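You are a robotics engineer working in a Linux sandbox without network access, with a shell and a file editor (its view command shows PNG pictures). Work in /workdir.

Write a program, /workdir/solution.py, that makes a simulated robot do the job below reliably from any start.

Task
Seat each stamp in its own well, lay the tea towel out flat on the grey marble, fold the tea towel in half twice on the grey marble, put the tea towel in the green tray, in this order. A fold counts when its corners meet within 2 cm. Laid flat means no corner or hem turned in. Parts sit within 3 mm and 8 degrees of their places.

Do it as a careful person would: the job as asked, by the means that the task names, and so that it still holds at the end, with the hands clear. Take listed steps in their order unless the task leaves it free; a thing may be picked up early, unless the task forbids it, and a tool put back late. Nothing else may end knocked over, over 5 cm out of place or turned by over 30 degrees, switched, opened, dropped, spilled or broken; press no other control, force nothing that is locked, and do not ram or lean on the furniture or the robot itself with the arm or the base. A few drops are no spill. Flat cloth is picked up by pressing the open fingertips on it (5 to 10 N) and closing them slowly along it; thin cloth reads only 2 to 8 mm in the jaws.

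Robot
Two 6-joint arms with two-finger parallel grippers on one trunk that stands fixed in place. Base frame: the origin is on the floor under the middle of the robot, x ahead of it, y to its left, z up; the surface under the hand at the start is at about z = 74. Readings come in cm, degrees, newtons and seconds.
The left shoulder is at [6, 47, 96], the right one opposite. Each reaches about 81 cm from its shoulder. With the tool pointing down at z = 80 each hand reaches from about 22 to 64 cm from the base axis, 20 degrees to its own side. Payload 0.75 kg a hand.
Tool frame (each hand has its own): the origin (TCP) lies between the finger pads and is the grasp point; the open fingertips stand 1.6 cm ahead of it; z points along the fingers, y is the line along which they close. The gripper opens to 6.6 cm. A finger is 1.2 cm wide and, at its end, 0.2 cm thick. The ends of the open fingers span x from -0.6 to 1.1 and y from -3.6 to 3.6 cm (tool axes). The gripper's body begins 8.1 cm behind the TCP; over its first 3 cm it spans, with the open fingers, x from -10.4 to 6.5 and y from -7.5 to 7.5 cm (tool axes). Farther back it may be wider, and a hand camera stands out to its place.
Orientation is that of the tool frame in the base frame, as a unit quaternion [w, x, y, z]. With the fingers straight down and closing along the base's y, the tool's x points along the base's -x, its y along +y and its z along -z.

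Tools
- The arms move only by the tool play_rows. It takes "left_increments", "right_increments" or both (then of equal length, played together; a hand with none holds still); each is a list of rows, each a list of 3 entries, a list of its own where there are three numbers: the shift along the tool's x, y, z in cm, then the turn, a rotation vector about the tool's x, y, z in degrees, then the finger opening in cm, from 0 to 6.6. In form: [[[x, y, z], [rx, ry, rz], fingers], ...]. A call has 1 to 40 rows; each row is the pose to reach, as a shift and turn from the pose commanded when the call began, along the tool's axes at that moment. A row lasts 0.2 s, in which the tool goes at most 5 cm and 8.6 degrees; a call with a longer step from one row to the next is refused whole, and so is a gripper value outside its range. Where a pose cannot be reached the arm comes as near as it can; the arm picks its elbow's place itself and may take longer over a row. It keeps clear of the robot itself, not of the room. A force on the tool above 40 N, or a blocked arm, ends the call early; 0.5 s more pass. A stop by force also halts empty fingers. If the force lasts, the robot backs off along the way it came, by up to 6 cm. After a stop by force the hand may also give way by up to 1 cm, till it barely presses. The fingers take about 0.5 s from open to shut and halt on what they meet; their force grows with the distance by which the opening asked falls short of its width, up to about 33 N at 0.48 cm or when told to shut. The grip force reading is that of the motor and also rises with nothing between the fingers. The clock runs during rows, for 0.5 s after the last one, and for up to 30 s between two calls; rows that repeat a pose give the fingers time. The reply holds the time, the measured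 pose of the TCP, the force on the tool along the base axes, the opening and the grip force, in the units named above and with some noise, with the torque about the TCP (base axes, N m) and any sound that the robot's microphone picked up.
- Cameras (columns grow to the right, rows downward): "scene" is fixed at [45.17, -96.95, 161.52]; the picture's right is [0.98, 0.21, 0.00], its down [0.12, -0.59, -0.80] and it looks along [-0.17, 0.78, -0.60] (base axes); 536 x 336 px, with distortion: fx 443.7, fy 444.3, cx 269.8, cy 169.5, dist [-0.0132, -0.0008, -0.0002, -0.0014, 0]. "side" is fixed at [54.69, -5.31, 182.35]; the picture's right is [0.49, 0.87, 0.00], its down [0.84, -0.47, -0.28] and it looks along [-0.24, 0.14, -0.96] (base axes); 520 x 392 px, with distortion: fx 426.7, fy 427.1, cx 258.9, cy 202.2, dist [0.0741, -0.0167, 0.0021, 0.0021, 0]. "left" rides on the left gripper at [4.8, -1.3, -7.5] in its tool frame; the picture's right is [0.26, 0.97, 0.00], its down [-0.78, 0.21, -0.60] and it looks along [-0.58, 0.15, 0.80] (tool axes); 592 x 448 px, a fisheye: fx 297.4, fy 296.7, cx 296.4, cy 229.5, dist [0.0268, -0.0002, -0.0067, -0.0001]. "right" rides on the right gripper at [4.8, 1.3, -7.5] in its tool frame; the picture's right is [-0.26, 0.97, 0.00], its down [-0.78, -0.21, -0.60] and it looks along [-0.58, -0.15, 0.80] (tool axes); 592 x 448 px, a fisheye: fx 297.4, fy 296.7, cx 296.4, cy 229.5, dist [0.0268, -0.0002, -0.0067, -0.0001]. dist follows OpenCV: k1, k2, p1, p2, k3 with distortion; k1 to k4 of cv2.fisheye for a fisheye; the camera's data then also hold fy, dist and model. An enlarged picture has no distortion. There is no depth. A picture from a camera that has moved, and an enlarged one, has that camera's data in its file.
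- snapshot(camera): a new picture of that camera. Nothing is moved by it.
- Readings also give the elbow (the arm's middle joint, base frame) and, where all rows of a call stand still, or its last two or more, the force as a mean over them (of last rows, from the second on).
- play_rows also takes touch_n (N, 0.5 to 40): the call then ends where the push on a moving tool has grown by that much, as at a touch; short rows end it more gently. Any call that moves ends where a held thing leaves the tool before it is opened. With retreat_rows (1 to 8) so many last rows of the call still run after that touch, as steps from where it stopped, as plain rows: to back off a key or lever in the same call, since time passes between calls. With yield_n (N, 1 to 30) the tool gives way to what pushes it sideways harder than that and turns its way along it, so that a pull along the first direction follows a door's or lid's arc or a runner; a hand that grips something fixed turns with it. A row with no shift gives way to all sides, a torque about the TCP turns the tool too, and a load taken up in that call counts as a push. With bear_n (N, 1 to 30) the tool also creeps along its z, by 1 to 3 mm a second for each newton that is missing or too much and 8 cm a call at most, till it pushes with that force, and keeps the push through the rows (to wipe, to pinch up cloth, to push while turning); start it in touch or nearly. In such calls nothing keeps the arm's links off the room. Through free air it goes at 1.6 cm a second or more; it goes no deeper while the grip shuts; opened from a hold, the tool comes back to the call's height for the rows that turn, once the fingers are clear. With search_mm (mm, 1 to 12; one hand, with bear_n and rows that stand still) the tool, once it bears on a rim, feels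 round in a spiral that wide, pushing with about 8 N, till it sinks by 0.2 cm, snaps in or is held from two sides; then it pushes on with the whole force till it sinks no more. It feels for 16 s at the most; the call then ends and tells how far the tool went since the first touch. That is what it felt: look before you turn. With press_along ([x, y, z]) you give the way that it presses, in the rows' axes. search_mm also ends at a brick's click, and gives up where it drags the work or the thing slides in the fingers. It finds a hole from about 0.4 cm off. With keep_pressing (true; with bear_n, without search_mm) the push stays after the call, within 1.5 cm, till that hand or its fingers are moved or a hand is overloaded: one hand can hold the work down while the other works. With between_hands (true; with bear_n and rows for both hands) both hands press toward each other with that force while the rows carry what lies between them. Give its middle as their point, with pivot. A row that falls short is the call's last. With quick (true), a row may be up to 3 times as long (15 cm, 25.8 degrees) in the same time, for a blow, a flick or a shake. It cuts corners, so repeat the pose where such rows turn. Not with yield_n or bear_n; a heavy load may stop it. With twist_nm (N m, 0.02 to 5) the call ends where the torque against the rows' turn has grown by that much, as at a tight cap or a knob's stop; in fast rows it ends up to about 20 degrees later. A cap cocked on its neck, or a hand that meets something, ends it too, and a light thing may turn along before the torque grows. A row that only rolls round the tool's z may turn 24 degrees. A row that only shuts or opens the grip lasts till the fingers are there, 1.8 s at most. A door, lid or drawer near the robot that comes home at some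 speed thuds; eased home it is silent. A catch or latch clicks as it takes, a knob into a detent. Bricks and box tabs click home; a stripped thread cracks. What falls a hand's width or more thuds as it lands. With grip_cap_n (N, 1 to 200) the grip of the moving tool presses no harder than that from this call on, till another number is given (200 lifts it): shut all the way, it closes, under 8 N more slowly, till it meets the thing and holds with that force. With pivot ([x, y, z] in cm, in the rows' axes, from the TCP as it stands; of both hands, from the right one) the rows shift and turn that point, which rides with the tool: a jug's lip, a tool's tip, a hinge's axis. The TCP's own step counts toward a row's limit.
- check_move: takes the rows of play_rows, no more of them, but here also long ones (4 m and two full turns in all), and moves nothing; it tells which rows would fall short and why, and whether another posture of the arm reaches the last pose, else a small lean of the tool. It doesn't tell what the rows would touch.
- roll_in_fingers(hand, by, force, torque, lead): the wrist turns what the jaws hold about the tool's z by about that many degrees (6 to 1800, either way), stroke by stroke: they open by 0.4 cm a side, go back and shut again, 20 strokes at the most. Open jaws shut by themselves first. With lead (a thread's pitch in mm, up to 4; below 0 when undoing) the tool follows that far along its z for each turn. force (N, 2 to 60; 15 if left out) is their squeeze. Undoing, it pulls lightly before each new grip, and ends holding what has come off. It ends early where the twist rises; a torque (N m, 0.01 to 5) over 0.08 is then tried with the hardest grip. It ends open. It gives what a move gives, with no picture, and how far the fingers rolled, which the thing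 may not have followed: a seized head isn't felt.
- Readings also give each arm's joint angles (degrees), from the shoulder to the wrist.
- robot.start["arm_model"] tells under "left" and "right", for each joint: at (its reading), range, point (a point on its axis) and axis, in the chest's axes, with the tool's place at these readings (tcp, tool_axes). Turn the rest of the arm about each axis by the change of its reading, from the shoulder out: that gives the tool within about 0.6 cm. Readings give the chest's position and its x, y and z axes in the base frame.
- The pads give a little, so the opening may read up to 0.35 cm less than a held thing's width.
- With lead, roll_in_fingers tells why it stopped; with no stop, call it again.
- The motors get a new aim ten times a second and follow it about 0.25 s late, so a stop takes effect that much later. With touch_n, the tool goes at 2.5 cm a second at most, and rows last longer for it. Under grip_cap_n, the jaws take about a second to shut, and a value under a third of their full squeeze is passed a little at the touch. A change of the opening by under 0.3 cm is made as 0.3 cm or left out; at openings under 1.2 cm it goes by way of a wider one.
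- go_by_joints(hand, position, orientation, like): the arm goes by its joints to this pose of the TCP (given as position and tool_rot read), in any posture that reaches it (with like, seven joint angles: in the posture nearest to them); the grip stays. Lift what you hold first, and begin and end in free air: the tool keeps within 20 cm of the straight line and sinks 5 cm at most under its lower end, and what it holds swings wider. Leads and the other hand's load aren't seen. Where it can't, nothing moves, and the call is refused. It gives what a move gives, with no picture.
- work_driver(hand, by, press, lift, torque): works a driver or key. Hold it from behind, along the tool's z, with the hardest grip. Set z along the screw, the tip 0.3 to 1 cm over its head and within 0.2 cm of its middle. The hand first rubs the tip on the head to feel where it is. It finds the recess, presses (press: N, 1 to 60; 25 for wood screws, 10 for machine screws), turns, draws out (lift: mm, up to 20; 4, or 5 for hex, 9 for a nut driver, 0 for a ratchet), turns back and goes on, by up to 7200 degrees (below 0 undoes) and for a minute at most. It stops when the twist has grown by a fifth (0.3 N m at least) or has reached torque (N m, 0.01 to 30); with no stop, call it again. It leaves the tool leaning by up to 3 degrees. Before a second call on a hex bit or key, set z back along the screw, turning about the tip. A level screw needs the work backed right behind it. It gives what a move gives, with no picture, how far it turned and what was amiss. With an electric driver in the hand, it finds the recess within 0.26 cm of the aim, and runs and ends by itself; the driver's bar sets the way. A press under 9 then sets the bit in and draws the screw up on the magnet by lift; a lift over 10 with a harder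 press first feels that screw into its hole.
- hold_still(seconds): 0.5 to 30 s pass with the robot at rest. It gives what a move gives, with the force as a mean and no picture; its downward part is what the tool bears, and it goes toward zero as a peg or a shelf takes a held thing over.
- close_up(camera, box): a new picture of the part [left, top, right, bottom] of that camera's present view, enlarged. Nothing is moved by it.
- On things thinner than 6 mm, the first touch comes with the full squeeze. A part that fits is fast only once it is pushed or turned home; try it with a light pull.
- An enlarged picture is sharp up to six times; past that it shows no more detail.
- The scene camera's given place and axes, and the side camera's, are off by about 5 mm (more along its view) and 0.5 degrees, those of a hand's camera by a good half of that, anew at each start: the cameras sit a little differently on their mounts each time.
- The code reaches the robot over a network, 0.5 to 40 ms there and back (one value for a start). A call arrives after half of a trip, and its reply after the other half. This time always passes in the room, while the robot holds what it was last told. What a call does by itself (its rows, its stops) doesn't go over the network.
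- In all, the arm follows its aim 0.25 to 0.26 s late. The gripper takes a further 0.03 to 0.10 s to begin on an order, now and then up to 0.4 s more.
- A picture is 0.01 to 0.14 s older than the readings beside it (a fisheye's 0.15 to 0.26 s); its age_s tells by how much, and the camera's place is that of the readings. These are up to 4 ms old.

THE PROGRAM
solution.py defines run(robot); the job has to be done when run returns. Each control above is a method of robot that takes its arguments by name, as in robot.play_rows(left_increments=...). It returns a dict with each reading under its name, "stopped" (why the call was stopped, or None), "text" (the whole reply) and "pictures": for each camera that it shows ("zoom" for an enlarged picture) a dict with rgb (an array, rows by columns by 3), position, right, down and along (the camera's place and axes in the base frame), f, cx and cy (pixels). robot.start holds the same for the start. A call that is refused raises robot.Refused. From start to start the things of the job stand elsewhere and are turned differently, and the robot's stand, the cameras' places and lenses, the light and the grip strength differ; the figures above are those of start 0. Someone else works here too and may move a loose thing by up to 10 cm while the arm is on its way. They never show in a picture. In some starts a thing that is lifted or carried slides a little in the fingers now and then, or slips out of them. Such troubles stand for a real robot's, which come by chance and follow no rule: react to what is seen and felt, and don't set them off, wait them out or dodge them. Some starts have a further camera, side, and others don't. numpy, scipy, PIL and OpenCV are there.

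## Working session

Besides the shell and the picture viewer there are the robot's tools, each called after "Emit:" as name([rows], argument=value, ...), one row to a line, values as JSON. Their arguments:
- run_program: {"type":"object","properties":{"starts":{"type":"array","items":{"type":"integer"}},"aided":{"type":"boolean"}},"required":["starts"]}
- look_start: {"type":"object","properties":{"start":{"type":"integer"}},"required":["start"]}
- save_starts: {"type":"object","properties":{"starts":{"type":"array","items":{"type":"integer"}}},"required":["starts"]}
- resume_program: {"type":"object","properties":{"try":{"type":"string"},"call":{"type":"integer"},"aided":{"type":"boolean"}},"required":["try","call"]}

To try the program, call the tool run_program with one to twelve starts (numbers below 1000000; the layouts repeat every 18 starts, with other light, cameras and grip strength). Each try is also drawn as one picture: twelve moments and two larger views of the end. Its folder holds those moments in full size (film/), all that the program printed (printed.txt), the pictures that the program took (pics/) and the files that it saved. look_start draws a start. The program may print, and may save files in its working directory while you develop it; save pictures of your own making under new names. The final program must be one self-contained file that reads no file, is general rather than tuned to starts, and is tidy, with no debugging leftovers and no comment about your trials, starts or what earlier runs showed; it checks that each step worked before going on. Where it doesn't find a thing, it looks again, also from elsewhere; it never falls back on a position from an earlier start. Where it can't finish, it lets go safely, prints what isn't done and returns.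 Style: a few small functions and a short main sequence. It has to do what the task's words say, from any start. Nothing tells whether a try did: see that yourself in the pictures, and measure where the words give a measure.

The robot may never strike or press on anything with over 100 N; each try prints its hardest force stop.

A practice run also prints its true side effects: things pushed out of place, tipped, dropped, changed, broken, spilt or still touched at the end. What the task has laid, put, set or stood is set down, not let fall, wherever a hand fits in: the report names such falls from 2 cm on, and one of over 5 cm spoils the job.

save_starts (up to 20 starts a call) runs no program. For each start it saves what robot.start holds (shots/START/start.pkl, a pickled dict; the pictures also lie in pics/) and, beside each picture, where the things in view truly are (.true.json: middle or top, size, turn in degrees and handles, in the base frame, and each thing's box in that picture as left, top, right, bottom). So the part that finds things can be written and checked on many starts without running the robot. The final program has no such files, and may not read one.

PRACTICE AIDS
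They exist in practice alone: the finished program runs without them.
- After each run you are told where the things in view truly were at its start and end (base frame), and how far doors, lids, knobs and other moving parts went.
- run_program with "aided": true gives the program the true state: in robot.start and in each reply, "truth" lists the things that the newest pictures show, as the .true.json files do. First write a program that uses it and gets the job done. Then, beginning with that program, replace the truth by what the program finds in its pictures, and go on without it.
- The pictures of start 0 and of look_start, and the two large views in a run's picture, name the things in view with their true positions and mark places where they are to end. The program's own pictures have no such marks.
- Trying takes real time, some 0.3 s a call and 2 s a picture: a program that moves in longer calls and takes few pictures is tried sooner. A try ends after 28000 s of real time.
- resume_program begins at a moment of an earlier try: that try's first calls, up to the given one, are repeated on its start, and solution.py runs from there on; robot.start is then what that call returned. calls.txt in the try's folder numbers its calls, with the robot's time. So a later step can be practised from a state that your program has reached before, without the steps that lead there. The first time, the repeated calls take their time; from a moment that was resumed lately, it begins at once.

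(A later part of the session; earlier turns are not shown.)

Emit:
run_program(starts=[0], aided=true)

```text
start 0: the program ran to its end; ended at 10 s after 14 calls; force stops 0; side effects: none; picture: runs/002_start0/film.png
truly, at the start (base frame, cm): round biscuit stamp middle [28.8, -30.0, 77.2], turned -2.0 degrees; square biscuit stamp middle [34.5, -14.3, 77.2], turned -65.0 degrees; six-sided biscuit stamp middle [33.1, -20.7, 77.2], turned -178.0 degrees; oval biscuit stamp middle [40.5, -20.7, 77.2], turned -116.0 degrees; three-sided biscuit stamp middle [35.0, -29.0, 77.2], turned -125.0 degrees; diamond biscuit stamp middle [27.0, -23.3, 77.2], turned 98.0 degrees; oblong biscuit stamp middle [41.7, -14.4, 77.2], turned 112.0 degrees; tea towel middle [40.2, 24.0, 75.6], its own corners [[40.7, 9.8, 74.1], [46.1, 22.7, 74.1], [33.3, 34.6, 74.1], [37.0, 27.4, 76.8]], 24% lying open; grey marble top [41.0, 15.0, 74.0], turned -90.0 degrees; towel tray top [39.8, 46.5, 74.4], turned -97.0 degrees; drying board middle [40.5, -21.5, 74.5], turned -90.0 degrees; stamp holder middle [50.8, -21.5, 75.8], turned -90.0 degrees; skinning box front clip middle [37.0, -35.1, 74.6], turned to 0.0 degrees (shut 0.0, open 90.0); green tray middle [39.8, 46.5, 75.1], turned -97.0 degrees
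truly, at the end (base frame, cm): round biscuit stamp middle [28.8, -30.0, 77.2], turned -2.0 degrees; square biscuit stamp middle [34.5, -14.3, 77.2], turned -65.0 degrees; six-sided biscuit stamp middle [33.1, -20.7, 77.2], turned -178.0 degrees; oval biscuit stamp middle [40.5, -20.7, 77.2], turned -116.0 degrees; three-sided biscuit stamp middle [35.0, -29.0, 77.2], turned -125.0 degrees; diamond biscuit stamp middle [27.0, -23.3, 77.2], turned 98.0 degrees; oblong biscuit stamp middle [41.7, -14.4, 77.2], turned 112.0 degrees; tea towel middle [40.2, 24.0, 75.6], its own corners [[40.7, 9.8, 74.1], [46.1, 22.7, 74.1], [33.3, 34.6, 74.1], [37.0, 27.4, 76.8]], 24% lying open; grey marble top [41.0, 15.0, 74.0], turned -90.0 degrees; towel tray top [39.8, 46.5, 74.4], turned -97.0 degrees; drying board middle [40.5, -21.5, 74.5], turned -90.0 degrees; skinning box front clip middle [37.0, -35.1, 74.6], turned to 0.0 degrees (shut 0.0, open 90.0); stamp holder middle [50.8, -21.5, 75.8], turned -90.0 degrees; skinning box right clip middle [26.7, -42.5, 74.6], turned to 0.0 degrees (shut 0.0, open 90.0); skinning box lid middle [37.0, -42.5, 75.7], turned -180.0 degrees; skinning box left clip middle [47.3, -42.5, 74.6], turned to 0.0 degrees (shut 0.0, open 90.0)
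truly, parts that move: skinning box front clip turns from 0 (shut) to 90 (open) degrees: 0 at the start, 0 to 0 on the way, 0 at the end; skinning box right clip turns from 0 (shut) to 90 (open) degrees: 0 at the start, 0 to 0 on the way, 0 at the end; skinning box left clip turns from 0 (shut) to 90 (open) degrees: 0 at the start, 0 to 0 on the way, 0 at the end; skinning box back clip turns from 0 (shut) to 90 (open) degrees: 0 at the start, 0 to 0 on the way, 0 at the end
.21, 0.06]
right_finger_gap: 6.61
right_grasp_force: 0.1
right_joint angles: [41.2, 15.3, 0.0, 104.3, 0.2, 59.9, 41.0]
right_elbow: [16.29, -38.0, 123.42]
right joints allow a turn about the tool's z of: [130.0, -210.0]
chest position: [-0.02, 0.0, 95.99]
chest axes: [[1.0, 0.0, 0.0], [0.0, 1.0, 0.0], [0.0, 0.0, 1.0]]
dict_keys(['stopped', 'text', 'time', 'left_position', 'left_tool_rot', 'left_force', 'left_torque', 'left_finger_gap', 'left_grasp_force', 'left_joint angles', 'left_elbow', 'right_position', 'right_tool_rot', 'right_force', 'right_torque', 'right_finger_gap', 'right_grasp_force', 'right_joint angles', 'right_elbow', "right joints allow a turn about the tool's z of", 'chest position', 'chest axes', 'truth', 'pictures'])
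1.9952120780944824 taken dict_keys(['stopped', 'text', 'taken', 'truth', 'pictures'])
1.4932923316955566 2.55 times; it has an f, cx and cy of its own {'position': array([ 31.07, -19.55,  95.92]), 'right': array([0.2567, 0.9664, 0.0089]), 'down': array([ 0.7725, -0.2108,  0.5991]), 'along': array([ 0.5809, -0.1469, -0.8006]), 'f': 758.5, 'cx': 284.1, 'cy': 572.8, 'age_s': 0.215, 'rgb': (592, 592, 3)}
move right [52, -21, 88] -> [51.62, -21.08, 87.58] 1.6s None []
move right [50, -21, 95] -> [50.98, -21.0, 92.7] 1.7s None []
move right [30, -21, 84] -> [29.81, -21.53, 83.38] 1.9s None []
{'position': array([ 45.17, -96.95, 161.52]), 'right': array([0.9784, 0.2067, 0.    ]), 'down': array([ 0.1238, -0.586 , -0.8008]), 'along': array([-0.1655,  0.7835, -0.5989]), 'f': 1466.3, 'cx': 117.6, 'cy': -166.8, 'age_s': 0.02, 'rgb': (332, 536, 3)}
right hand would fall short: row 1 (row 1: the arm is stretched; short by 20.1 cm and 0.0 degrees; no clear posture reaches the last pose from here)
time: 9.6
left_position: [32.18, 14.78, 102.33]
left_tool_rot: [-0.004, 0.001, 1.0, 0.005]
left_force: [1.1, -0.5, 0.5]
left_mean force: [0.38, -0.7, 0.39]
left_torque: [-0.06, -0.03, -0.02]
left_finger_gap: 6.61
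left_grasp_force: 0.1
left_joint angles: [50.9, 11.6, 0.0, 82.0, 0.0, 87.2, 50.8]
left_elbow: [13.5, 37.79, 124.2]
right_position: [29.74, -21.61, 83.4]
right_tool_rot: [0.204, 0.0, 0.979, -0.014]
right_force: [5.9, 7.9, -4.4]
right_mean force: [6.14, 9.36, -5.24]
right_torque: [-0.29, 0.05, -0.17]
right_finger_gap: 6.61
right_grasp_force: 0.0
right_joint angles: [58.7, 9.7, 0.0, 129.9, -38.0, 35.1, 89.2]
right_elbow: [11.7, -37.58, 124.59]
chest position: [-0.02, 0.0, 95.99]
chest axes: [[1.0, 0.0, 0.0], [0.0, 1.0, 0.0], [0.0, 0.0, 1.0]]
```

```bash
cd /workdir; ls -R runs; cat runs/002_start0/calls.txt; cut -c1-600 runs/002_start0/printed.txt | head -30; cat runs/002_start0/pics/*zoom*.json
```

```text
runs:
002_start0

runs/002_start0:
calls.txt
film
film.png
pics
printed.txt
solution.py

runs/002_start0/film:
00_0s.png
01_0s.png
02_0s.png
03_5s.png
04_5s.png
05_5s.png
06_5s.png
07_5s.png
08_5s.png
09_10s.png
10_10s.png
11_10s.png

runs/002_start0/pics:
000_left.json
000_left.png
000_right.json
000_right.png
000_scene.json
000_scene.png
000_side.json
000_side.png
002_right.json
002_right.png
003_zoom.json
003_zoom.png
005_right.json
005_right.png
006_zoom.json
006_zoom.png
009_right.json
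009_right.png
011_right.json
011_right.png
012_zoom.json
012_zoom.png
013_zoom.json
013_zoom.png
1 2.1 s play_rows
2 2.2 s snapshot
3 2.2 s close_up
4 4.0 s play_rows
5 4.0 s snapshot
6 4.0 s close_up
7 5.4 s play_rows
8 5.4 s snapshot
9 7.9 s play_rows
10 8.0 s snapshot
11 8.0 s close_up
12 8.0 s close_up
13 8.1 s check_move
14 9.6 s hold_still
/workdir/runs/002_start0 3.13.15 (main, Aug  5 2026, 12:25:43) [GCC 15.3.0] ['.link', 'solution.py', 'printed.txt', 'pics'] ['Refused', 'start']
[{'name': 'round biscuit stamp', 'centre': [28.8, -30.0, 77.2], 'size': [3.5, 3.5, 4.4], 'yaw': -2.0, 'tilt': 0, 'foot_top_z': [75.0, 79.4]}, {'name': 'square biscuit stamp', 'centre': [34.5, -14.3, 77.2], 'size': [3.1, 3.1, 4.4], 'yaw': -65.0, 'tilt': 0, 'foot_top_z': [75.0, 79.4]}, {'name': 'six-sided biscuit stamp', 'centre': [33.1, -20.7, 77.2], 'size': [3.9, 3.4, 4.4], 'yaw': -178.0, 'tilt': 0, 'foot_top_z': [75.0, 79.4]}, {'name': 'oval biscuit stamp', 'centre': [40.5, -20.7, 77.2], 'size': [2.7, 4.3, 4.4], 'yaw': -116.0, 'tilt': 0, 'foot_top_z': [75.0, 79.4]}, {'name': 'three-sided bisc
move right [36, -21, 88] -> [36.03, -20.68, 88.55] 2.0s None []
time: 2.1
left_position: [32.2, 14.77, 102.35]
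left_tool_rot: [-0.003, 0.0, 1.0, 0.005]
left_force: [1.8, -1.5, 0.6]
left_torque: [-0.08, -0.05, -0.01]
left_finger_gap: 6.61
left_grasp_force: 0.0
left_joint angles: [50.9, 11.6, 0.0, 82.0, 0.0, 87.2, 50.8]
left_elbow: [13.5, 37.79, 124.2]
right_position: [36.03, -20.68, 88.55]
right_tool_rot: [0.003, 0.0, 1.0, 0.004]
right_force: [-0.2, 1.4, 5.1]
right_torque: [-0.24, 0.21, 0.06]
right_finger_gap: 6.61
right_grasp_force: 0.1
right_joint angles: [41.2, 15.3, 0.0, 104.3, 0.2, 59.9, 41.0]
right_elbow: [16.29, -38.0, 123.42]
right joints allow a turn about the tool's z of: [130.0, -210.0]
chest position: [-0.02, 0.0, 95.99]
chest axes: [[1.0, 0.0, 0.0], [0.0, 1.0, 0.0], [0.0, 0.0, 1.0]]
dict_keys(['stopped', 'text', 'time', 'left_position', 'left_tool_rot', 'left_force', 'left_torque', 'left_finger_gap', 'left_grasp_force', 'left_joint angles', 'left_elbow', 'right_position', 'right_tool_rot', 'right_force', 'right_torque', 'right_finger_gap', 'right_grasp_force', 'right_joint angles', 'right_elbow', "right joints allow a turn about the tool's z of", 'chest position', 'chest axes', 'truth', 'pictures'])
1.9952120780944824 taken dict_keys(['stopped', 'text', 'taken', 'truth', 'pictures'])
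1.4932923316955566 2.55 times; it has an f, cx and cy of its own {'position': array([ 31.07, -19.55,  95.92]), 'right': array([0.2567, 0.9664, 0.0089]), 'down': array([ 0.7725, -0.2108,  0.5991]), 'along': array([ 0.5809, -0.1469, -0.8006]), 'f': 758.5, 'cx': 284.1, 'cy': 572.8, 'age_s': 0.215, 'rgb': (592, 592, 3)}
move right [52, -21, 88] -> [51.62, -21.08, 87.58] 1.6s None []
move right [50, -21, 95] -> [50.98, -21.0, 92.7] 1.7s None []
move right [30, -21, 84] -> [29.81, -21.53, 83.38] 1.9s None []
{'position': array([ 45.17, -96.95, 161.52]), 'right': array([0.9784, 0.2067, 0.    ]), 'down': array([ 0.1238, -0.586 , -0.8008]), 'along': array([-0.1655,  0.7835, -0.5989]), 'f': 1466.3, 'cx': 117.6, 'cy': -166.8, 'age_s': 0.02, 'rgb': (332, 536, 3)}
{"position": [31.07, -19.55, 95.92], "right": [0.2567, 0.9664, 0.0089], "down": [0.7725, -0.2108, 0.5991], "along": [0.5809, -0.1469, -0.8006], "f": 758.5, "cx": 284.1, "cy": 572.8, "age_s": 0.215}{"position": [46.81, -19.87, 95.05], "right": [0.2609, 0.9654, 0.0014], "down": [0.7782, -0.2113, 0.5915], "along": [0.5713, -0.1532, -0.8063], "f": 346.9, "cx": 299.0, "cy": 470.9, "age_s": 0.231}{"position": [45.17, -96.95, 161.52], "right": [0.9784, 0.2067, 0.0], "down": [0.1238, -0.586, -0.8008], "along": [-0.1655, 0.7835, -0.5989], "f": 1466.3, "cx": 117.6, "cy": -166.8, "age_s": 0.02}{"position": [45.17, -96.95, 161.52], "right": [0.9784, 0.2067, 0.0], "down": [0.1238, -0.586, -0.8008], "along": [-0.1655, 0.7835, -0.5989], "f": 1635.2, "cx": 45.6, "cy": 182.5, "age_s": 0.016}
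```

View /workdir/runs/002_start0/film.png

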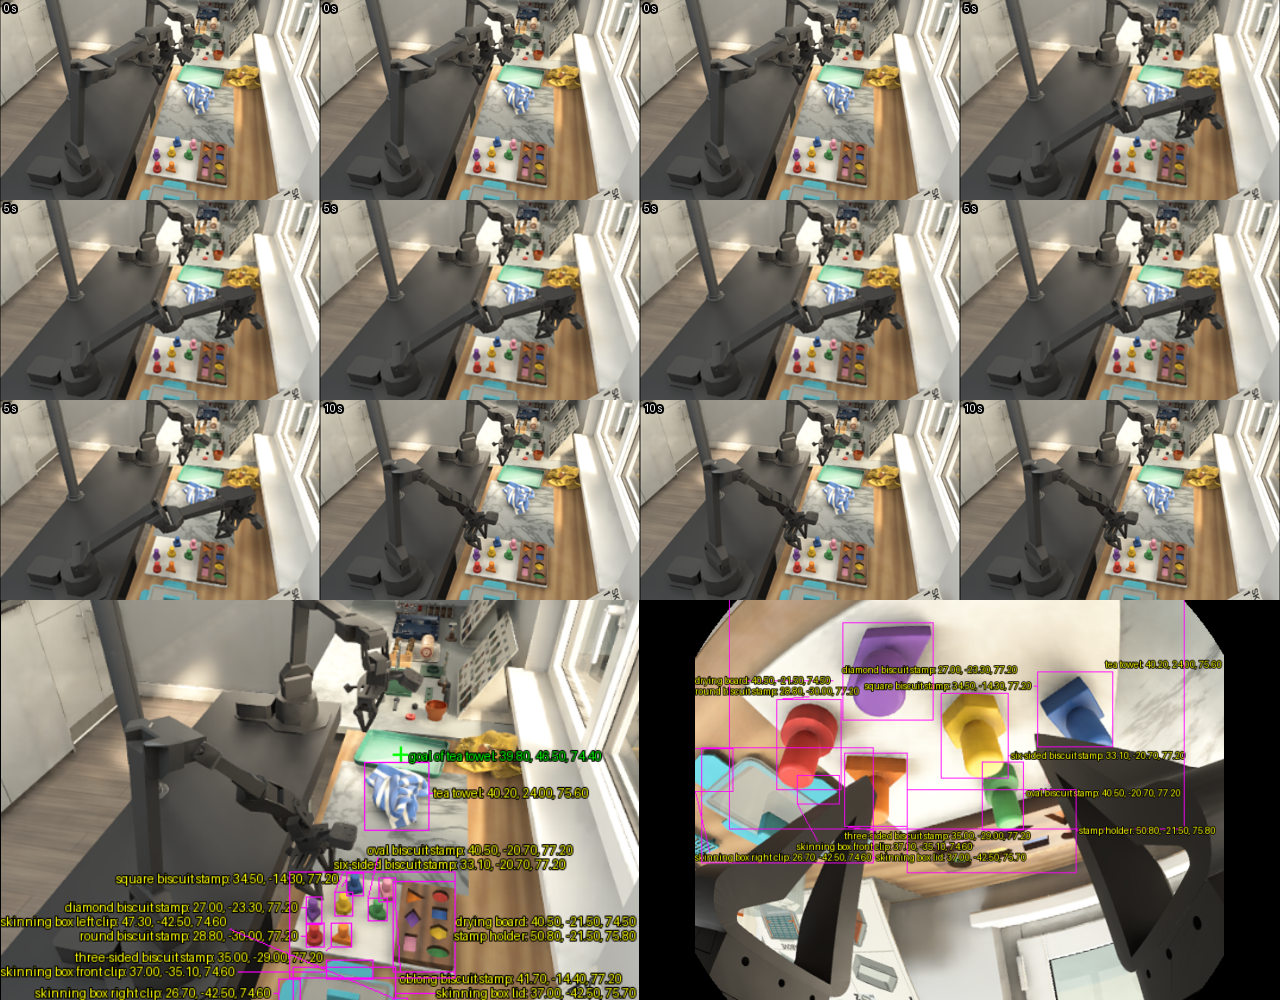

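```bash
cd /workdir; cat > mont.py <<'E'
import sys, numpy as np
from PIL import Image, ImageDraw
def mont(files,out='/tmp/a.png',cols=3,scale=1.0):
    ims=[Image.open(f).convert('RGB') if isinstance(f,str) else Image.fromarray(f) for f in files]
    ims=[i.resize((int(i.width*scale),int(i.height*scale)),Image.LANCZOS) for i in ims]
    w=max(i.width for i in ims);h=max(i.height for i in ims)
    rows=(len(ims)+cols-1)//cols
    M=Image.new('RGB',(w*min(cols,len(ims)),h*rows))
    for k,i in enumerate(ims):
        if isinstance(files[k],str): ImageDraw.Draw(i).text((2,2),files[k].split('/')[-1][:-4],fill=(255,0,255))
        M.paste(i,((k%cols)*w,(k//cols)*h))
    M.save(out)
if __name__=='__main__':
    mont(sys.argv[3:],cols=int(sys.argv[1]),scale=float(sys.argv[2]))
E
cd runs/002_start0/pics; python3 /workdir/mont.py 3 1 002_right.png 003_zoom.png 005_right.png 006_zoom.png 009_right.png 012_zoom.png
```

```text
(no output)
```

View /tmp/a.png

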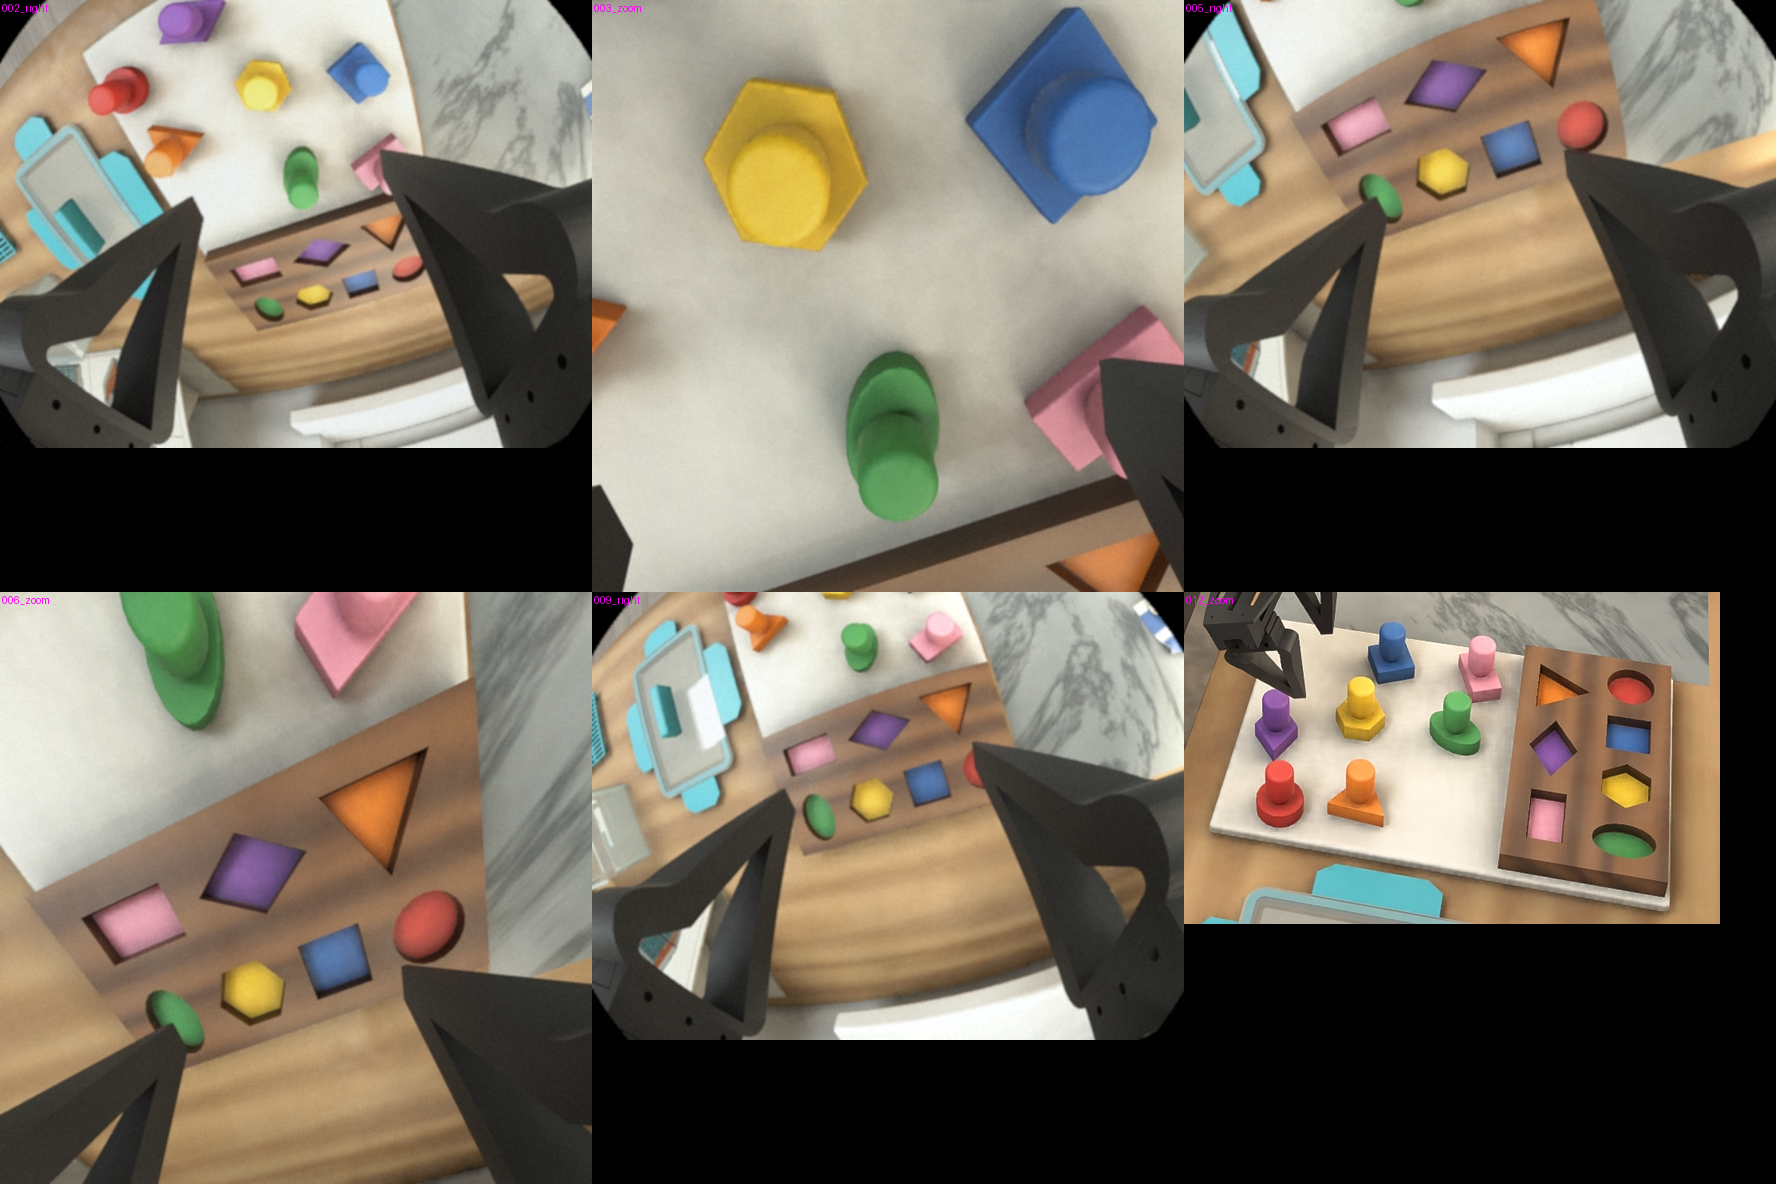

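```bash
mkdir -p /workdir/dev; cd /workdir; cat > dev/lib.py <<'E'
import numpy as np, time, pickle, cv2
from scipy.spatial.transform import Rotation as Rot
DOWN=Rot.from_matrix(np.diag([-1.,1,-1]))
SHOULDER={'left':np.array([6.,47,96]),'right':np.array([6.,-47,96])}
TABLE=74.0
def A(*a): return np.array(a,float)
def unit(v):
    v=np.asarray(v,float); return v/max(np.linalg.norm(v),1e-9)
def tool(yaw,lean=0,toward=None):
    """fingers down; -x of the tool points at heading yaw; tips lean by `lean` degrees toward heading `toward`"""
    toward=yaw if toward is None else toward
    t=np.radians(toward)
    return Rot.from_rotvec(np.radians(lean)*A(np.sin(t),-np.cos(t),0))*Rot.from_euler('z',yaw,degrees=True)*DOWN
def heading(h,p):
    d=np.asarray(p)[:2]-SHOULDER[h][:2]; return np.degrees(np.arctan2(d[1],d[0]))
class Bot:
    def __init__(s,robot):
        s.robot=robot; s.r=dict(robot.start); s.grip={h:(min(6.6,s.r[h+'_finger_gap']) if s.r[h+'_grasp_force']<5 else 0.0) for h in('left','right')}
        s.t0=time.time()
    def pose(s,h):
        q=s.r[h+'_tool_rot']
        return np.array(s.r[h+'_position'],float), Rot.from_quat([q[1],q[2],q[3],q[0]])
    def play(s,**k):
        r=s.robot.play_rows(**k); s.r.update(r); return r
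    def path(s,ways,step=3.0,turn=7.0,**k):
        """ways: {hand:[(p,R,g),...]} same number of waypoints"""
        cur={h:(*s.pose(h),s.grip[h]) for h in ways}; first=dict(cur)
        seq={h:[] for h in ways}
        for i in range(len(next(iter(ways.values())))):
            nxt={}
            for h in ways:
                p,R,g=ways[h][i]
                nxt[h]=(cur[h][0] if p is None else np.asarray(p,float),cur[h][1] if R is None else R,cur[h][2] if g is None else g)
            n=1
            for h in ways:
                n=max(n,int(np.ceil(np.linalg.norm(nxt[h][0]-cur[h][0])/step)),int(np.ceil(np.degrees((cur[h][1].inv()*nxt[h][1]).magnitude())/turn)))
            for h in ways:
                w=(cur[h][1].inv()*nxt[h][1]).as_rotvec()
                for j in range(1,n+1):
                    f=j/n
                    seq[h].append((cur[h][0]+f*(nxt[h][0]-cur[h][0]),cur[h][1]*Rot.from_rotvec(f*w),cur[h][2]+f*(nxt[h][2]-cur[h][2])))
            cur=nxt
        N=len(next(iter(seq.values())))
        for a in range(0,N,40):
            rows={}
            for h in ways:
                p0,R0,_=first[h] if a==0 else seq[h][a-1]
                rows[h+'_increments']=[[R0.inv().apply(p-p0).tolist(),np.degrees((R0.inv()*R).as_rotvec()).tolist(),float(np.clip(g,0,6.6))] for p,R,g in seq[h][a:a+40]]
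                s.grip[h]=seq[h][a:a+40][-1][2]
            r=s.play(**rows,**k)
            if r['stopped']: print('   stopped:',r['stopped']); break
        return r
    def go(s,h,p=None,R=None,g=None,**k): return s.path({h:[(p,R,g)]},**k)
    def show(s,tag,*hs):
        print(f"[{s.r['time']:.1f}s/{time.time()-s.t0:.0f}s] {tag}",*[f"{h} {s.r[h+'_position']} F{s.r[h+'_force']} gap {s.r[h+'_finger_gap']} gf {s.r[h+'_grasp_force']}" for h in hs])
    def snap(s,c):
        r=s.robot.snapshot(camera=c); s.truth=r.get('truth'); return r['pictures'][c]
    def zoom(s,c,box):
        r=s.robot.close_up(camera=c,box=[float(b) for b in box]); s.truth=r.get('truth'); return r['pictures']['zoom']
    def thing(s,name):
        for src in (getattr(s,'truth',None),s.r.get('truth')):
            for t in src or []:
                if t['name']==name: return t
    def corners(s):
        s.truth=None
        t=s.thing('tea towel'); return None if t is None else np.array(t['own_corners'])
def project(c,P):
    P=np.asarray(P,float); d=P-c['position']; x,y,z=d@c['right'],d@c['down'],d@c['along']
    k=c.get('dist'); m=c.get('model')
    if m=='fisheye':
        r=np.hypot(x,y)+1e-12; t=np.arctan2(r,z); td=t*(1+k[0]*t**2+k[1]*t**4+k[2]*t**6+k[3]*t**8); u,v=x*td/r,y*td/r
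    else:
        z=np.maximum(z,1e-3); u,v=x/z,y/z
        if k is not None:
            r2=u*u+v*v; g=1+k[0]*r2+k[1]*r2**2+k[4]*r2**3
            u,v=u*g+2*k[2]*u*v+k[3]*(r2+2*u*u),v*g+k[2]*(r2+2*v*v)+2*k[3]*u*v
    return np.stack([c['f']*u+c['cx'],c.get('fy',c['f'])*v+c['cy']],-1)
def look(b,cam,x0,x1,y0,y1,z0=74,z1=None):
    c=b.robot.start['pictures'][cam] if cam in b.robot.start.get('pictures',{}) else None
    if c is None:
        b.cams=getattr(b,'cams',{})
        if cam not in b.cams: b.cams[cam]=b.snap(cam)
        c=b.cams[cam]
    uv=project(c,[[x,y,z] for x in(x0,x1) for y in(y0,y1) for z in(z0,z1 or z0)])
    H,W=c['rgb'].shape[:2]
    lo=np.clip(uv.min(0),0,[W,H]);hi=np.clip(uv.max(0),0,[W,H])
    return b.zoom(cam,[*lo,*hi])
E
cat > solution.py <<'E'
import sys; sys.path.insert(0,'/workdir/dev')
from lib import *
def pinch(b,h,p,R,g=3.0):
    b.go(h,A(p[0],p[1],p[2]+6),R,g); b.go(h,A(p[0],p[1],p[2]+3.5),R); b.show('above',h)
    b.snap(h)
    b.play(**{h+'_increments':[[[0,0,0],[0,0,0],g]]*8},bear_n=6); b.show('bear',h)
    b.snap(h)
    b.play(**{h+'_increments':[[[0,0,0],[0,0,0],g*(1-min(1,(i+1)/8))] for i in range(10)]},bear_n=6); b.grip[h]=0; b.show('shut',h)
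    b.snap(h)
    b.go(h,b.pose(h)[0]+A(0,0,5)); b.show('lift',h); b.snap(h); print(b.corners())
def run(robot):
    b=Bot(robot); C=b.corners(); print(C)
    b.go('left',A(25,42,100),tool(-20))
    look(b,'side',28,52,5,40,74,80); look(b,'scene',28,52,5,40,74,80)
    p=C[0]+A(0,2,0)
    pinch(b,'left',p,tool(-45))
    b.go('left',A(38,15,122),tool(-45,30)); b.show('hang','left'); print(b.corners())
    look(b,'scene',25,55,0,30,74,125)
    b.go('left',A(38,15,132),tool(-45,60)); b.show('hang','left'); print(b.corners())
    robot.hold_still(seconds=2)
    look(b,'scene',25,55,0,30,74,132); print(b.thing('tea towel'))
    b.snap('right')
E
```

```text
(no output)
```

Emit:
run_program(starts=[0], aided=true)

```text
start 0: the program ran to its end; ended at 31 s after 18 calls; force stops 0; side effects: tea towel is still touched; picture: runs/003_start0/film.png
truly, at the start (base frame, cm): round biscuit stamp middle [28.8, -30.0, 77.2], turned -2.0 degrees; square biscuit stamp middle [34.5, -14.3, 77.2], turned -65.0 degrees; six-sided biscuit stamp middle [33.1, -20.7, 77.2], turned -178.0 degrees; oval biscuit stamp middle [40.5, -20.7, 77.2], turned -116.0 degrees; three-sided biscuit stamp middle [35.0, -29.0, 77.2], turned -125.0 degrees; diamond biscuit stamp middle [27.0, -23.3, 77.2], turned 98.0 degrees; oblong biscuit stamp middle [41.7, -14.4, 77.2], turned 112.0 degrees; tea towel middle [40.2, 24.0, 75.6], its own corners [[40.7, 9.8, 74.1], [46.1, 22.7, 74.1], [33.3, 34.6, 74.1], [37.0, 27.4, 76.8]], 24% lying open; grey marble top [41.0, 15.0, 74.0], turned -90.0 degrees; towel tray top [39.8, 46.5, 74.4], turned -97.0 degrees; drying board middle [40.5, -21.5, 74.5], turned -90.0 degrees; stamp holder middle [50.8, -21.5, 75.8], turned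 -90.0 degrees; skinning box front clip middle [37.0, -35.1, 74.6], turned to 0.0 degrees (shut 0.0, open 90.0); green tray middle [39.8, 46.5, 75.1], turned -97.0 degrees
truly, at the end (base frame, cm): round biscuit stamp middle [28.8, -30.0, 77.2], turned -2.0 degrees; square biscuit stamp middle [34.5, -14.3, 77.2], turned -65.0 degrees; six-sided biscuit stamp middle [33.1, -20.7, 77.2], turned -178.0 degrees; oval biscuit stamp middle [40.5, -20.7, 77.2], turned -116.0 degrees; three-sided biscuit stamp middle [35.0, -29.0, 77.2], turned -125.0 degrees; diamond biscuit stamp middle [27.0, -23.3, 77.2], turned 98.0 degrees; oblong biscuit stamp middle [41.7, -14.4, 77.2], turned 112.0 degrees; tea towel middle [38.7, 15.2, 108.3], its own corners [[35.1, 13.0, 118.6], [40.8, 17.9, 87.6], [38.0, 14.8, 84.8], [33.3, 18.4, 117.2]], 9% lying open; grey marble top [41.0, 15.0, 74.0], turned -90.0 degrees; towel tray top [40.1, 25.0, 79.9], turned -85.0 degrees; drying board middle [40.5, -21.5, 74.5], turned -90.0 degrees; stamp holder middle [50.8, -21.5, 75.8], turned -90.0 degrees; skinning box front clip middle [37.0, -35.1, 74.6], turned to 0.0 degrees (shut 0.0, open 90.0)
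truly, parts that move: skinning box front clip turns from 0 (shut) to 90 (open) degrees: 0 at the start, 0 to 0 on the way, 0 at the end
[[40.7  9.8 74.1]
 [46.1 22.7 74.1]
 [33.3 34.6 74.1]
 [37.  27.4 76.8]]
[7.2s/11s] above left [40.76, 11.82, 77.63] F[-8.9, 9.0, 3.7] gap 2.96 gf 0.2
[9.4s/24s] bear left [41.0, 11.56, 75.94] F[-9.0, 8.7, 11.8] gap 2.96 gf 0.1
[22.4s/70s] shut left [41.2, 11.47, 75.95] F[0.1, 1.8, 10.8] gap 0.87 gf 13.7
[23.3s/76s] lift left [40.46, 12.19, 78.41] F[0.2, 0.8, -6.6] gap 0.84 gf 12.5
[[39.8  9.1 74.1]
 [46.  22.3 74.1]
 [33.3 34.6 74.1]
 [36.1 26.5 75.9]]
[26.9s/90s] hang left [37.64, 15.06, 122.23] F[-1.9, 2.6, -10.1] gap 0.84 gf 11.7
[[ 35.9  12.9 107.6]
 [ 37.   10.9  78. ]
 [ 39.2  14.7  74.1]
 [ 37.7  11.8 109. ]]
[28.5s/96s] hang left [37.87, 14.97, 132.16] F[8.0, -9.1, 11.8] gap 0.84 gf 12.5
[[ 35.3  11.8 118.5]
 [ 41.6  17.3  87.6]
 [ 37.3  15.4  84.8]
 [ 35.   21.9 118.1]]
{'name': 'tea towel', 'centre': [38.6, 15.2, 108.3], 'corners': [[32.0, 10.3, 90.0], [44.6, 10.9, 115.2], [45.1, 19.3, 103.1], [33.3, 18.3, 117.2]], 'top_z': 131.7, 'own_corners': [[35.1, 12.9, 118.6], [40.7, 17.8, 87.6], [38.0, 14.8, 84.8], [33.3, 18.3, 117.2]], 'lies_open': 0.09}
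```

View /workdir/runs/003_start0/film.png

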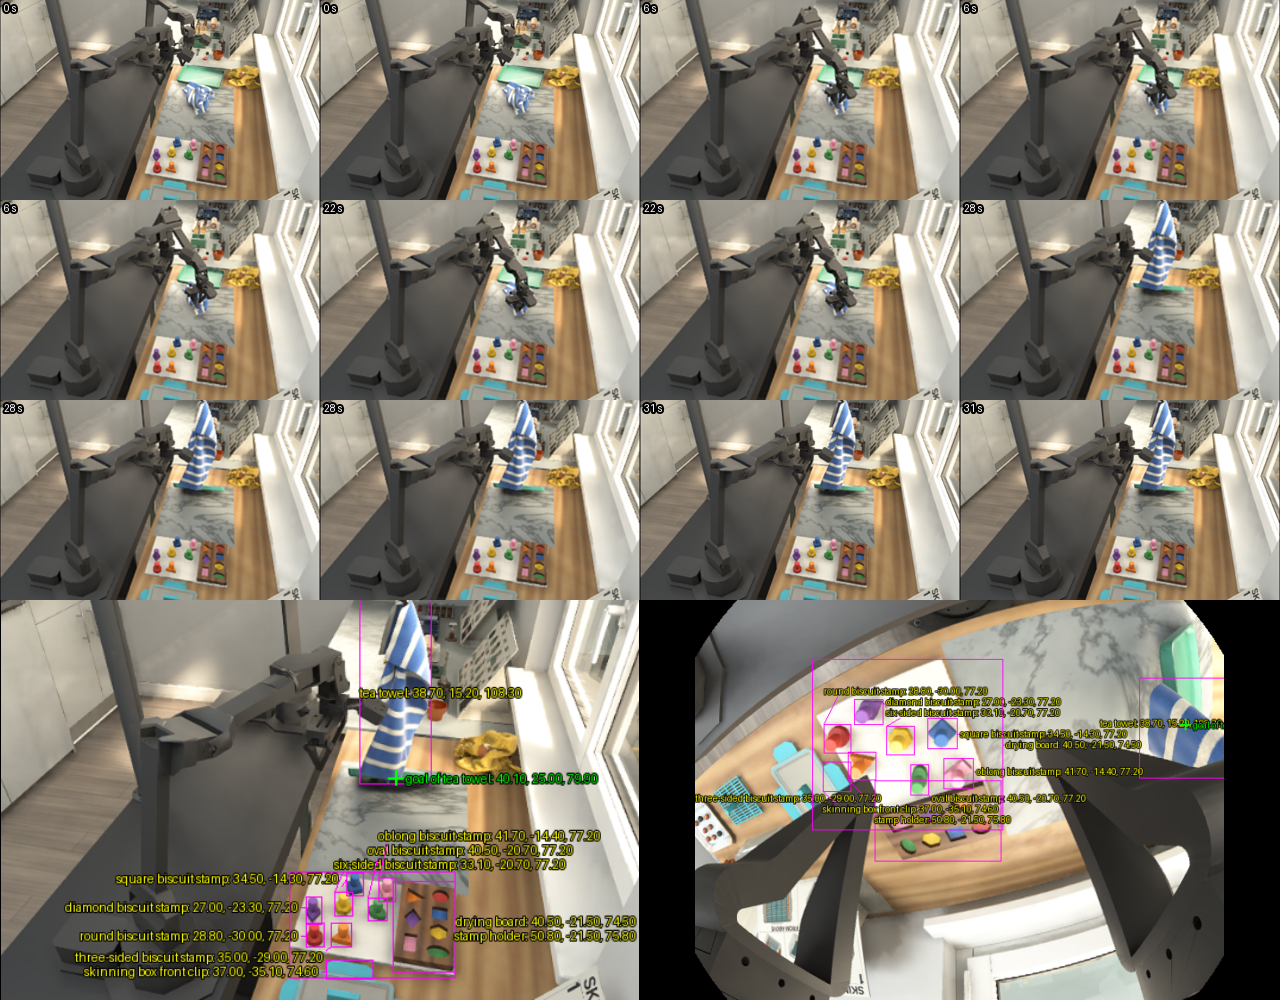

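```bash
cd /workdir/runs/003_start0/pics; ls *.png; python3 /workdir/mont.py 3 1 $(ls *.png | grep -v ^000 | head -9)
```

```text
000_left.png
000_right.png
000_scene.png
000_side.png
002_zoom.png
003_zoom.png
007_left.png
009_left.png
012_left.png
014_left.png
016_zoom.png
020_zoom.png
021_right.png
```

View /tmp/a.png

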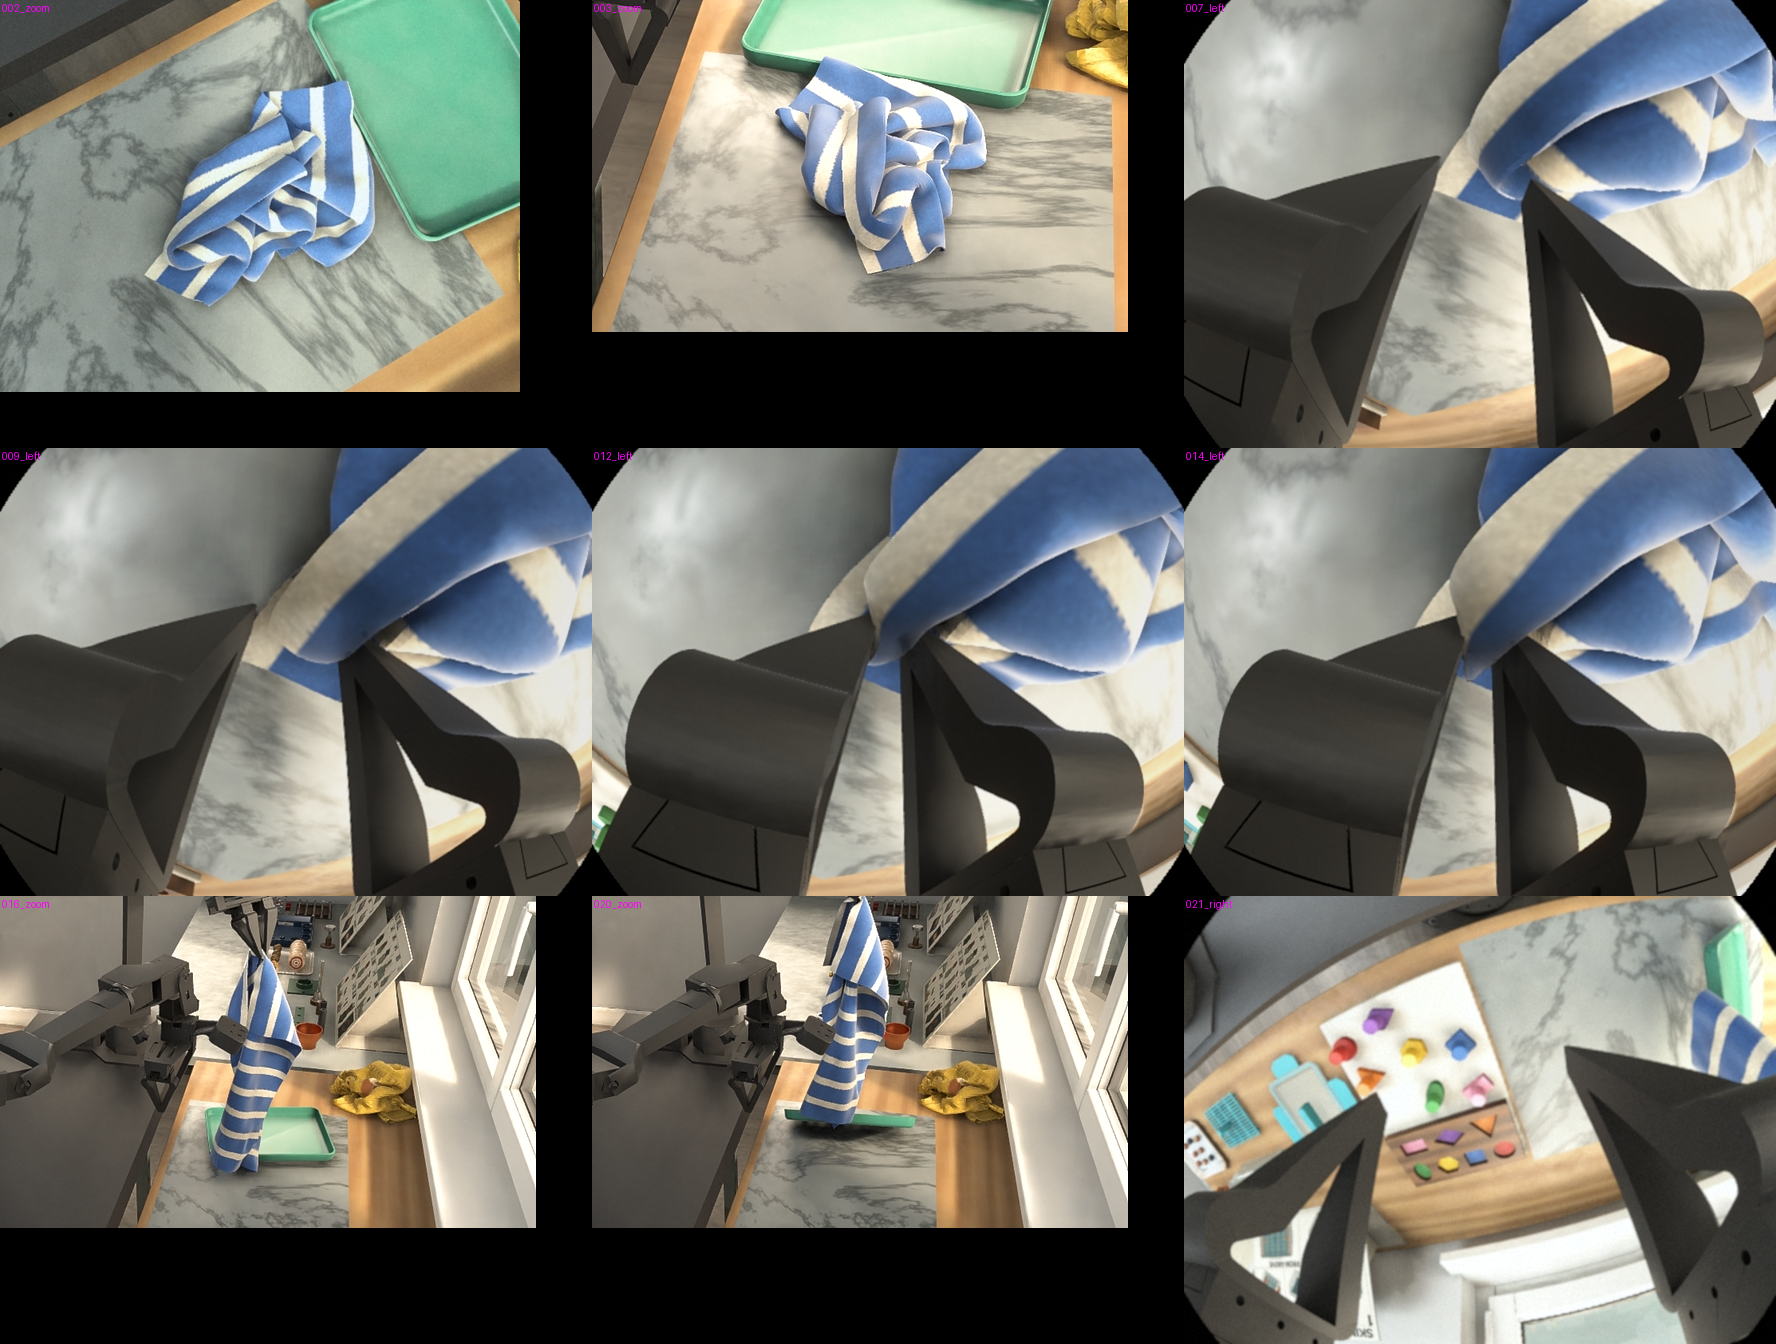

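```bash
cd /workdir; cat > solution.py <<'E'
import sys; sys.path.insert(0,'/workdir/dev')
from lib import *
def run(robot):
    b=Bot(robot); C=b.corners(); print(C); print(b.thing('green tray'))
    b.go('left',A(30,38,100),tool(-20))
    b.go('left',A(30,37,82),tool(0,10)); b.snap('left')
    b.go('left',A(42,38,86),tool(0,0)); b.snap('left')
    b.go('left',A(35,42,82),tool(-80,10)); b.snap('left')
    b.go('left',A(45,42,82),tool(-80,10)); b.snap('left')
    b.go('left',A(25,55,100),tool(0))
    look(b,'side',28,50,28,42,74,78)
E
```

```text
(no output)
```

Emit:
run_program(starts=[0], aided=true)

```text
start 0: the program ran to its end; ended at 13 s after 11 calls; force stops 0; side effects: none; picture: runs/004_start0/film.png
truly, at the start (base frame, cm): round biscuit stamp middle [28.8, -30.0, 77.2], turned -2.0 degrees; square biscuit stamp middle [34.5, -14.3, 77.2], turned -65.0 degrees; six-sided biscuit stamp middle [33.1, -20.7, 77.2], turned -178.0 degrees; oval biscuit stamp middle [40.5, -20.7, 77.2], turned -116.0 degrees; three-sided biscuit stamp middle [35.0, -29.0, 77.2], turned -125.0 degrees; diamond biscuit stamp middle [27.0, -23.3, 77.2], turned 98.0 degrees; oblong biscuit stamp middle [41.7, -14.4, 77.2], turned 112.0 degrees; tea towel middle [40.2, 24.0, 75.6], its own corners [[40.7, 9.8, 74.1], [46.1, 22.7, 74.1], [33.3, 34.6, 74.1], [37.0, 27.4, 76.8]], 24% lying open; grey marble top [41.0, 15.0, 74.0], turned -90.0 degrees; towel tray top [39.8, 46.5, 74.4], turned -97.0 degrees; drying board middle [40.5, -21.5, 74.5], turned -90.0 degrees; stamp holder middle [50.8, -21.5, 75.8], turned -90.0 degrees; skinning box front clip middle [37.0, -35.1, 74.6], turned to 0.0 degrees (shut 0.0, open 90.0); green tray middle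 [39.8, 46.5, 75.1], turned -97.0 degrees
truly, at the end (base frame, cm): round biscuit stamp middle [28.8, -30.0, 77.2], turned -2.0 degrees; square biscuit stamp middle [34.5, -14.3, 77.2], turned -65.0 degrees; six-sided biscuit stamp middle [33.1, -20.7, 77.2], turned -178.0 degrees; oval biscuit stamp middle [40.5, -20.7, 77.2], turned -116.0 degrees; three-sided biscuit stamp middle [35.0, -29.0, 77.2], turned -125.0 degrees; diamond biscuit stamp middle [27.0, -23.3, 77.2], turned 98.0 degrees; oblong biscuit stamp middle [41.7, -14.4, 77.2], turned 112.0 degrees; tea towel middle [40.2, 24.0, 75.6], its own corners [[40.7, 9.8, 74.1], [46.1, 22.7, 74.1], [33.3, 34.6, 74.1], [37.0, 27.4, 76.8]], 24% lying open; grey marble top [41.0, 15.0, 74.0], turned -90.0 degrees; towel tray top [39.8, 46.5, 74.4], turned -97.0 degrees; green tray middle [39.8, 46.5, 75.1], turned -97.0 degrees; blue thrust collar middle [27.0, 72.0, 74.6], turned -90.0 degrees; feed auger middle [27.0, 77.5, 75.6], turned -90.0 degrees; red setting ring middle [40.5, 72.5, 74.5], turned -90.0 degrees; drying board middle [40.5, -21.5, 74.5], turned -90.0 degrees; mill crank middle [34.5, 81.2, 75.6], turned -90.0 degrees
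truly, parts that move: skinning box front clip turns from 0 (shut) to 90 (open) degrees: 0 at the start, 0 to 0 on the way, 0 at the end
[[40.7  9.8 74.1]
 [46.1 22.7 74.1]
 [33.3 34.6 74.1]
 [37.  27.4 76.8]]
{'name': 'green tray', 'centre': [39.8, 46.5, 75.1], 'size': [20.5, 27.0, 2.2], 'yaw': -97.0, 'tilt': 0, 'foot_top_z': [74.0, 76.2]}
```

```bash
cd /workdir/runs/004_start0/pics; python3 /workdir/mont.py 3 1 $(ls *.png | grep -v ^000 | head -9)
```

```text
(no output)
```

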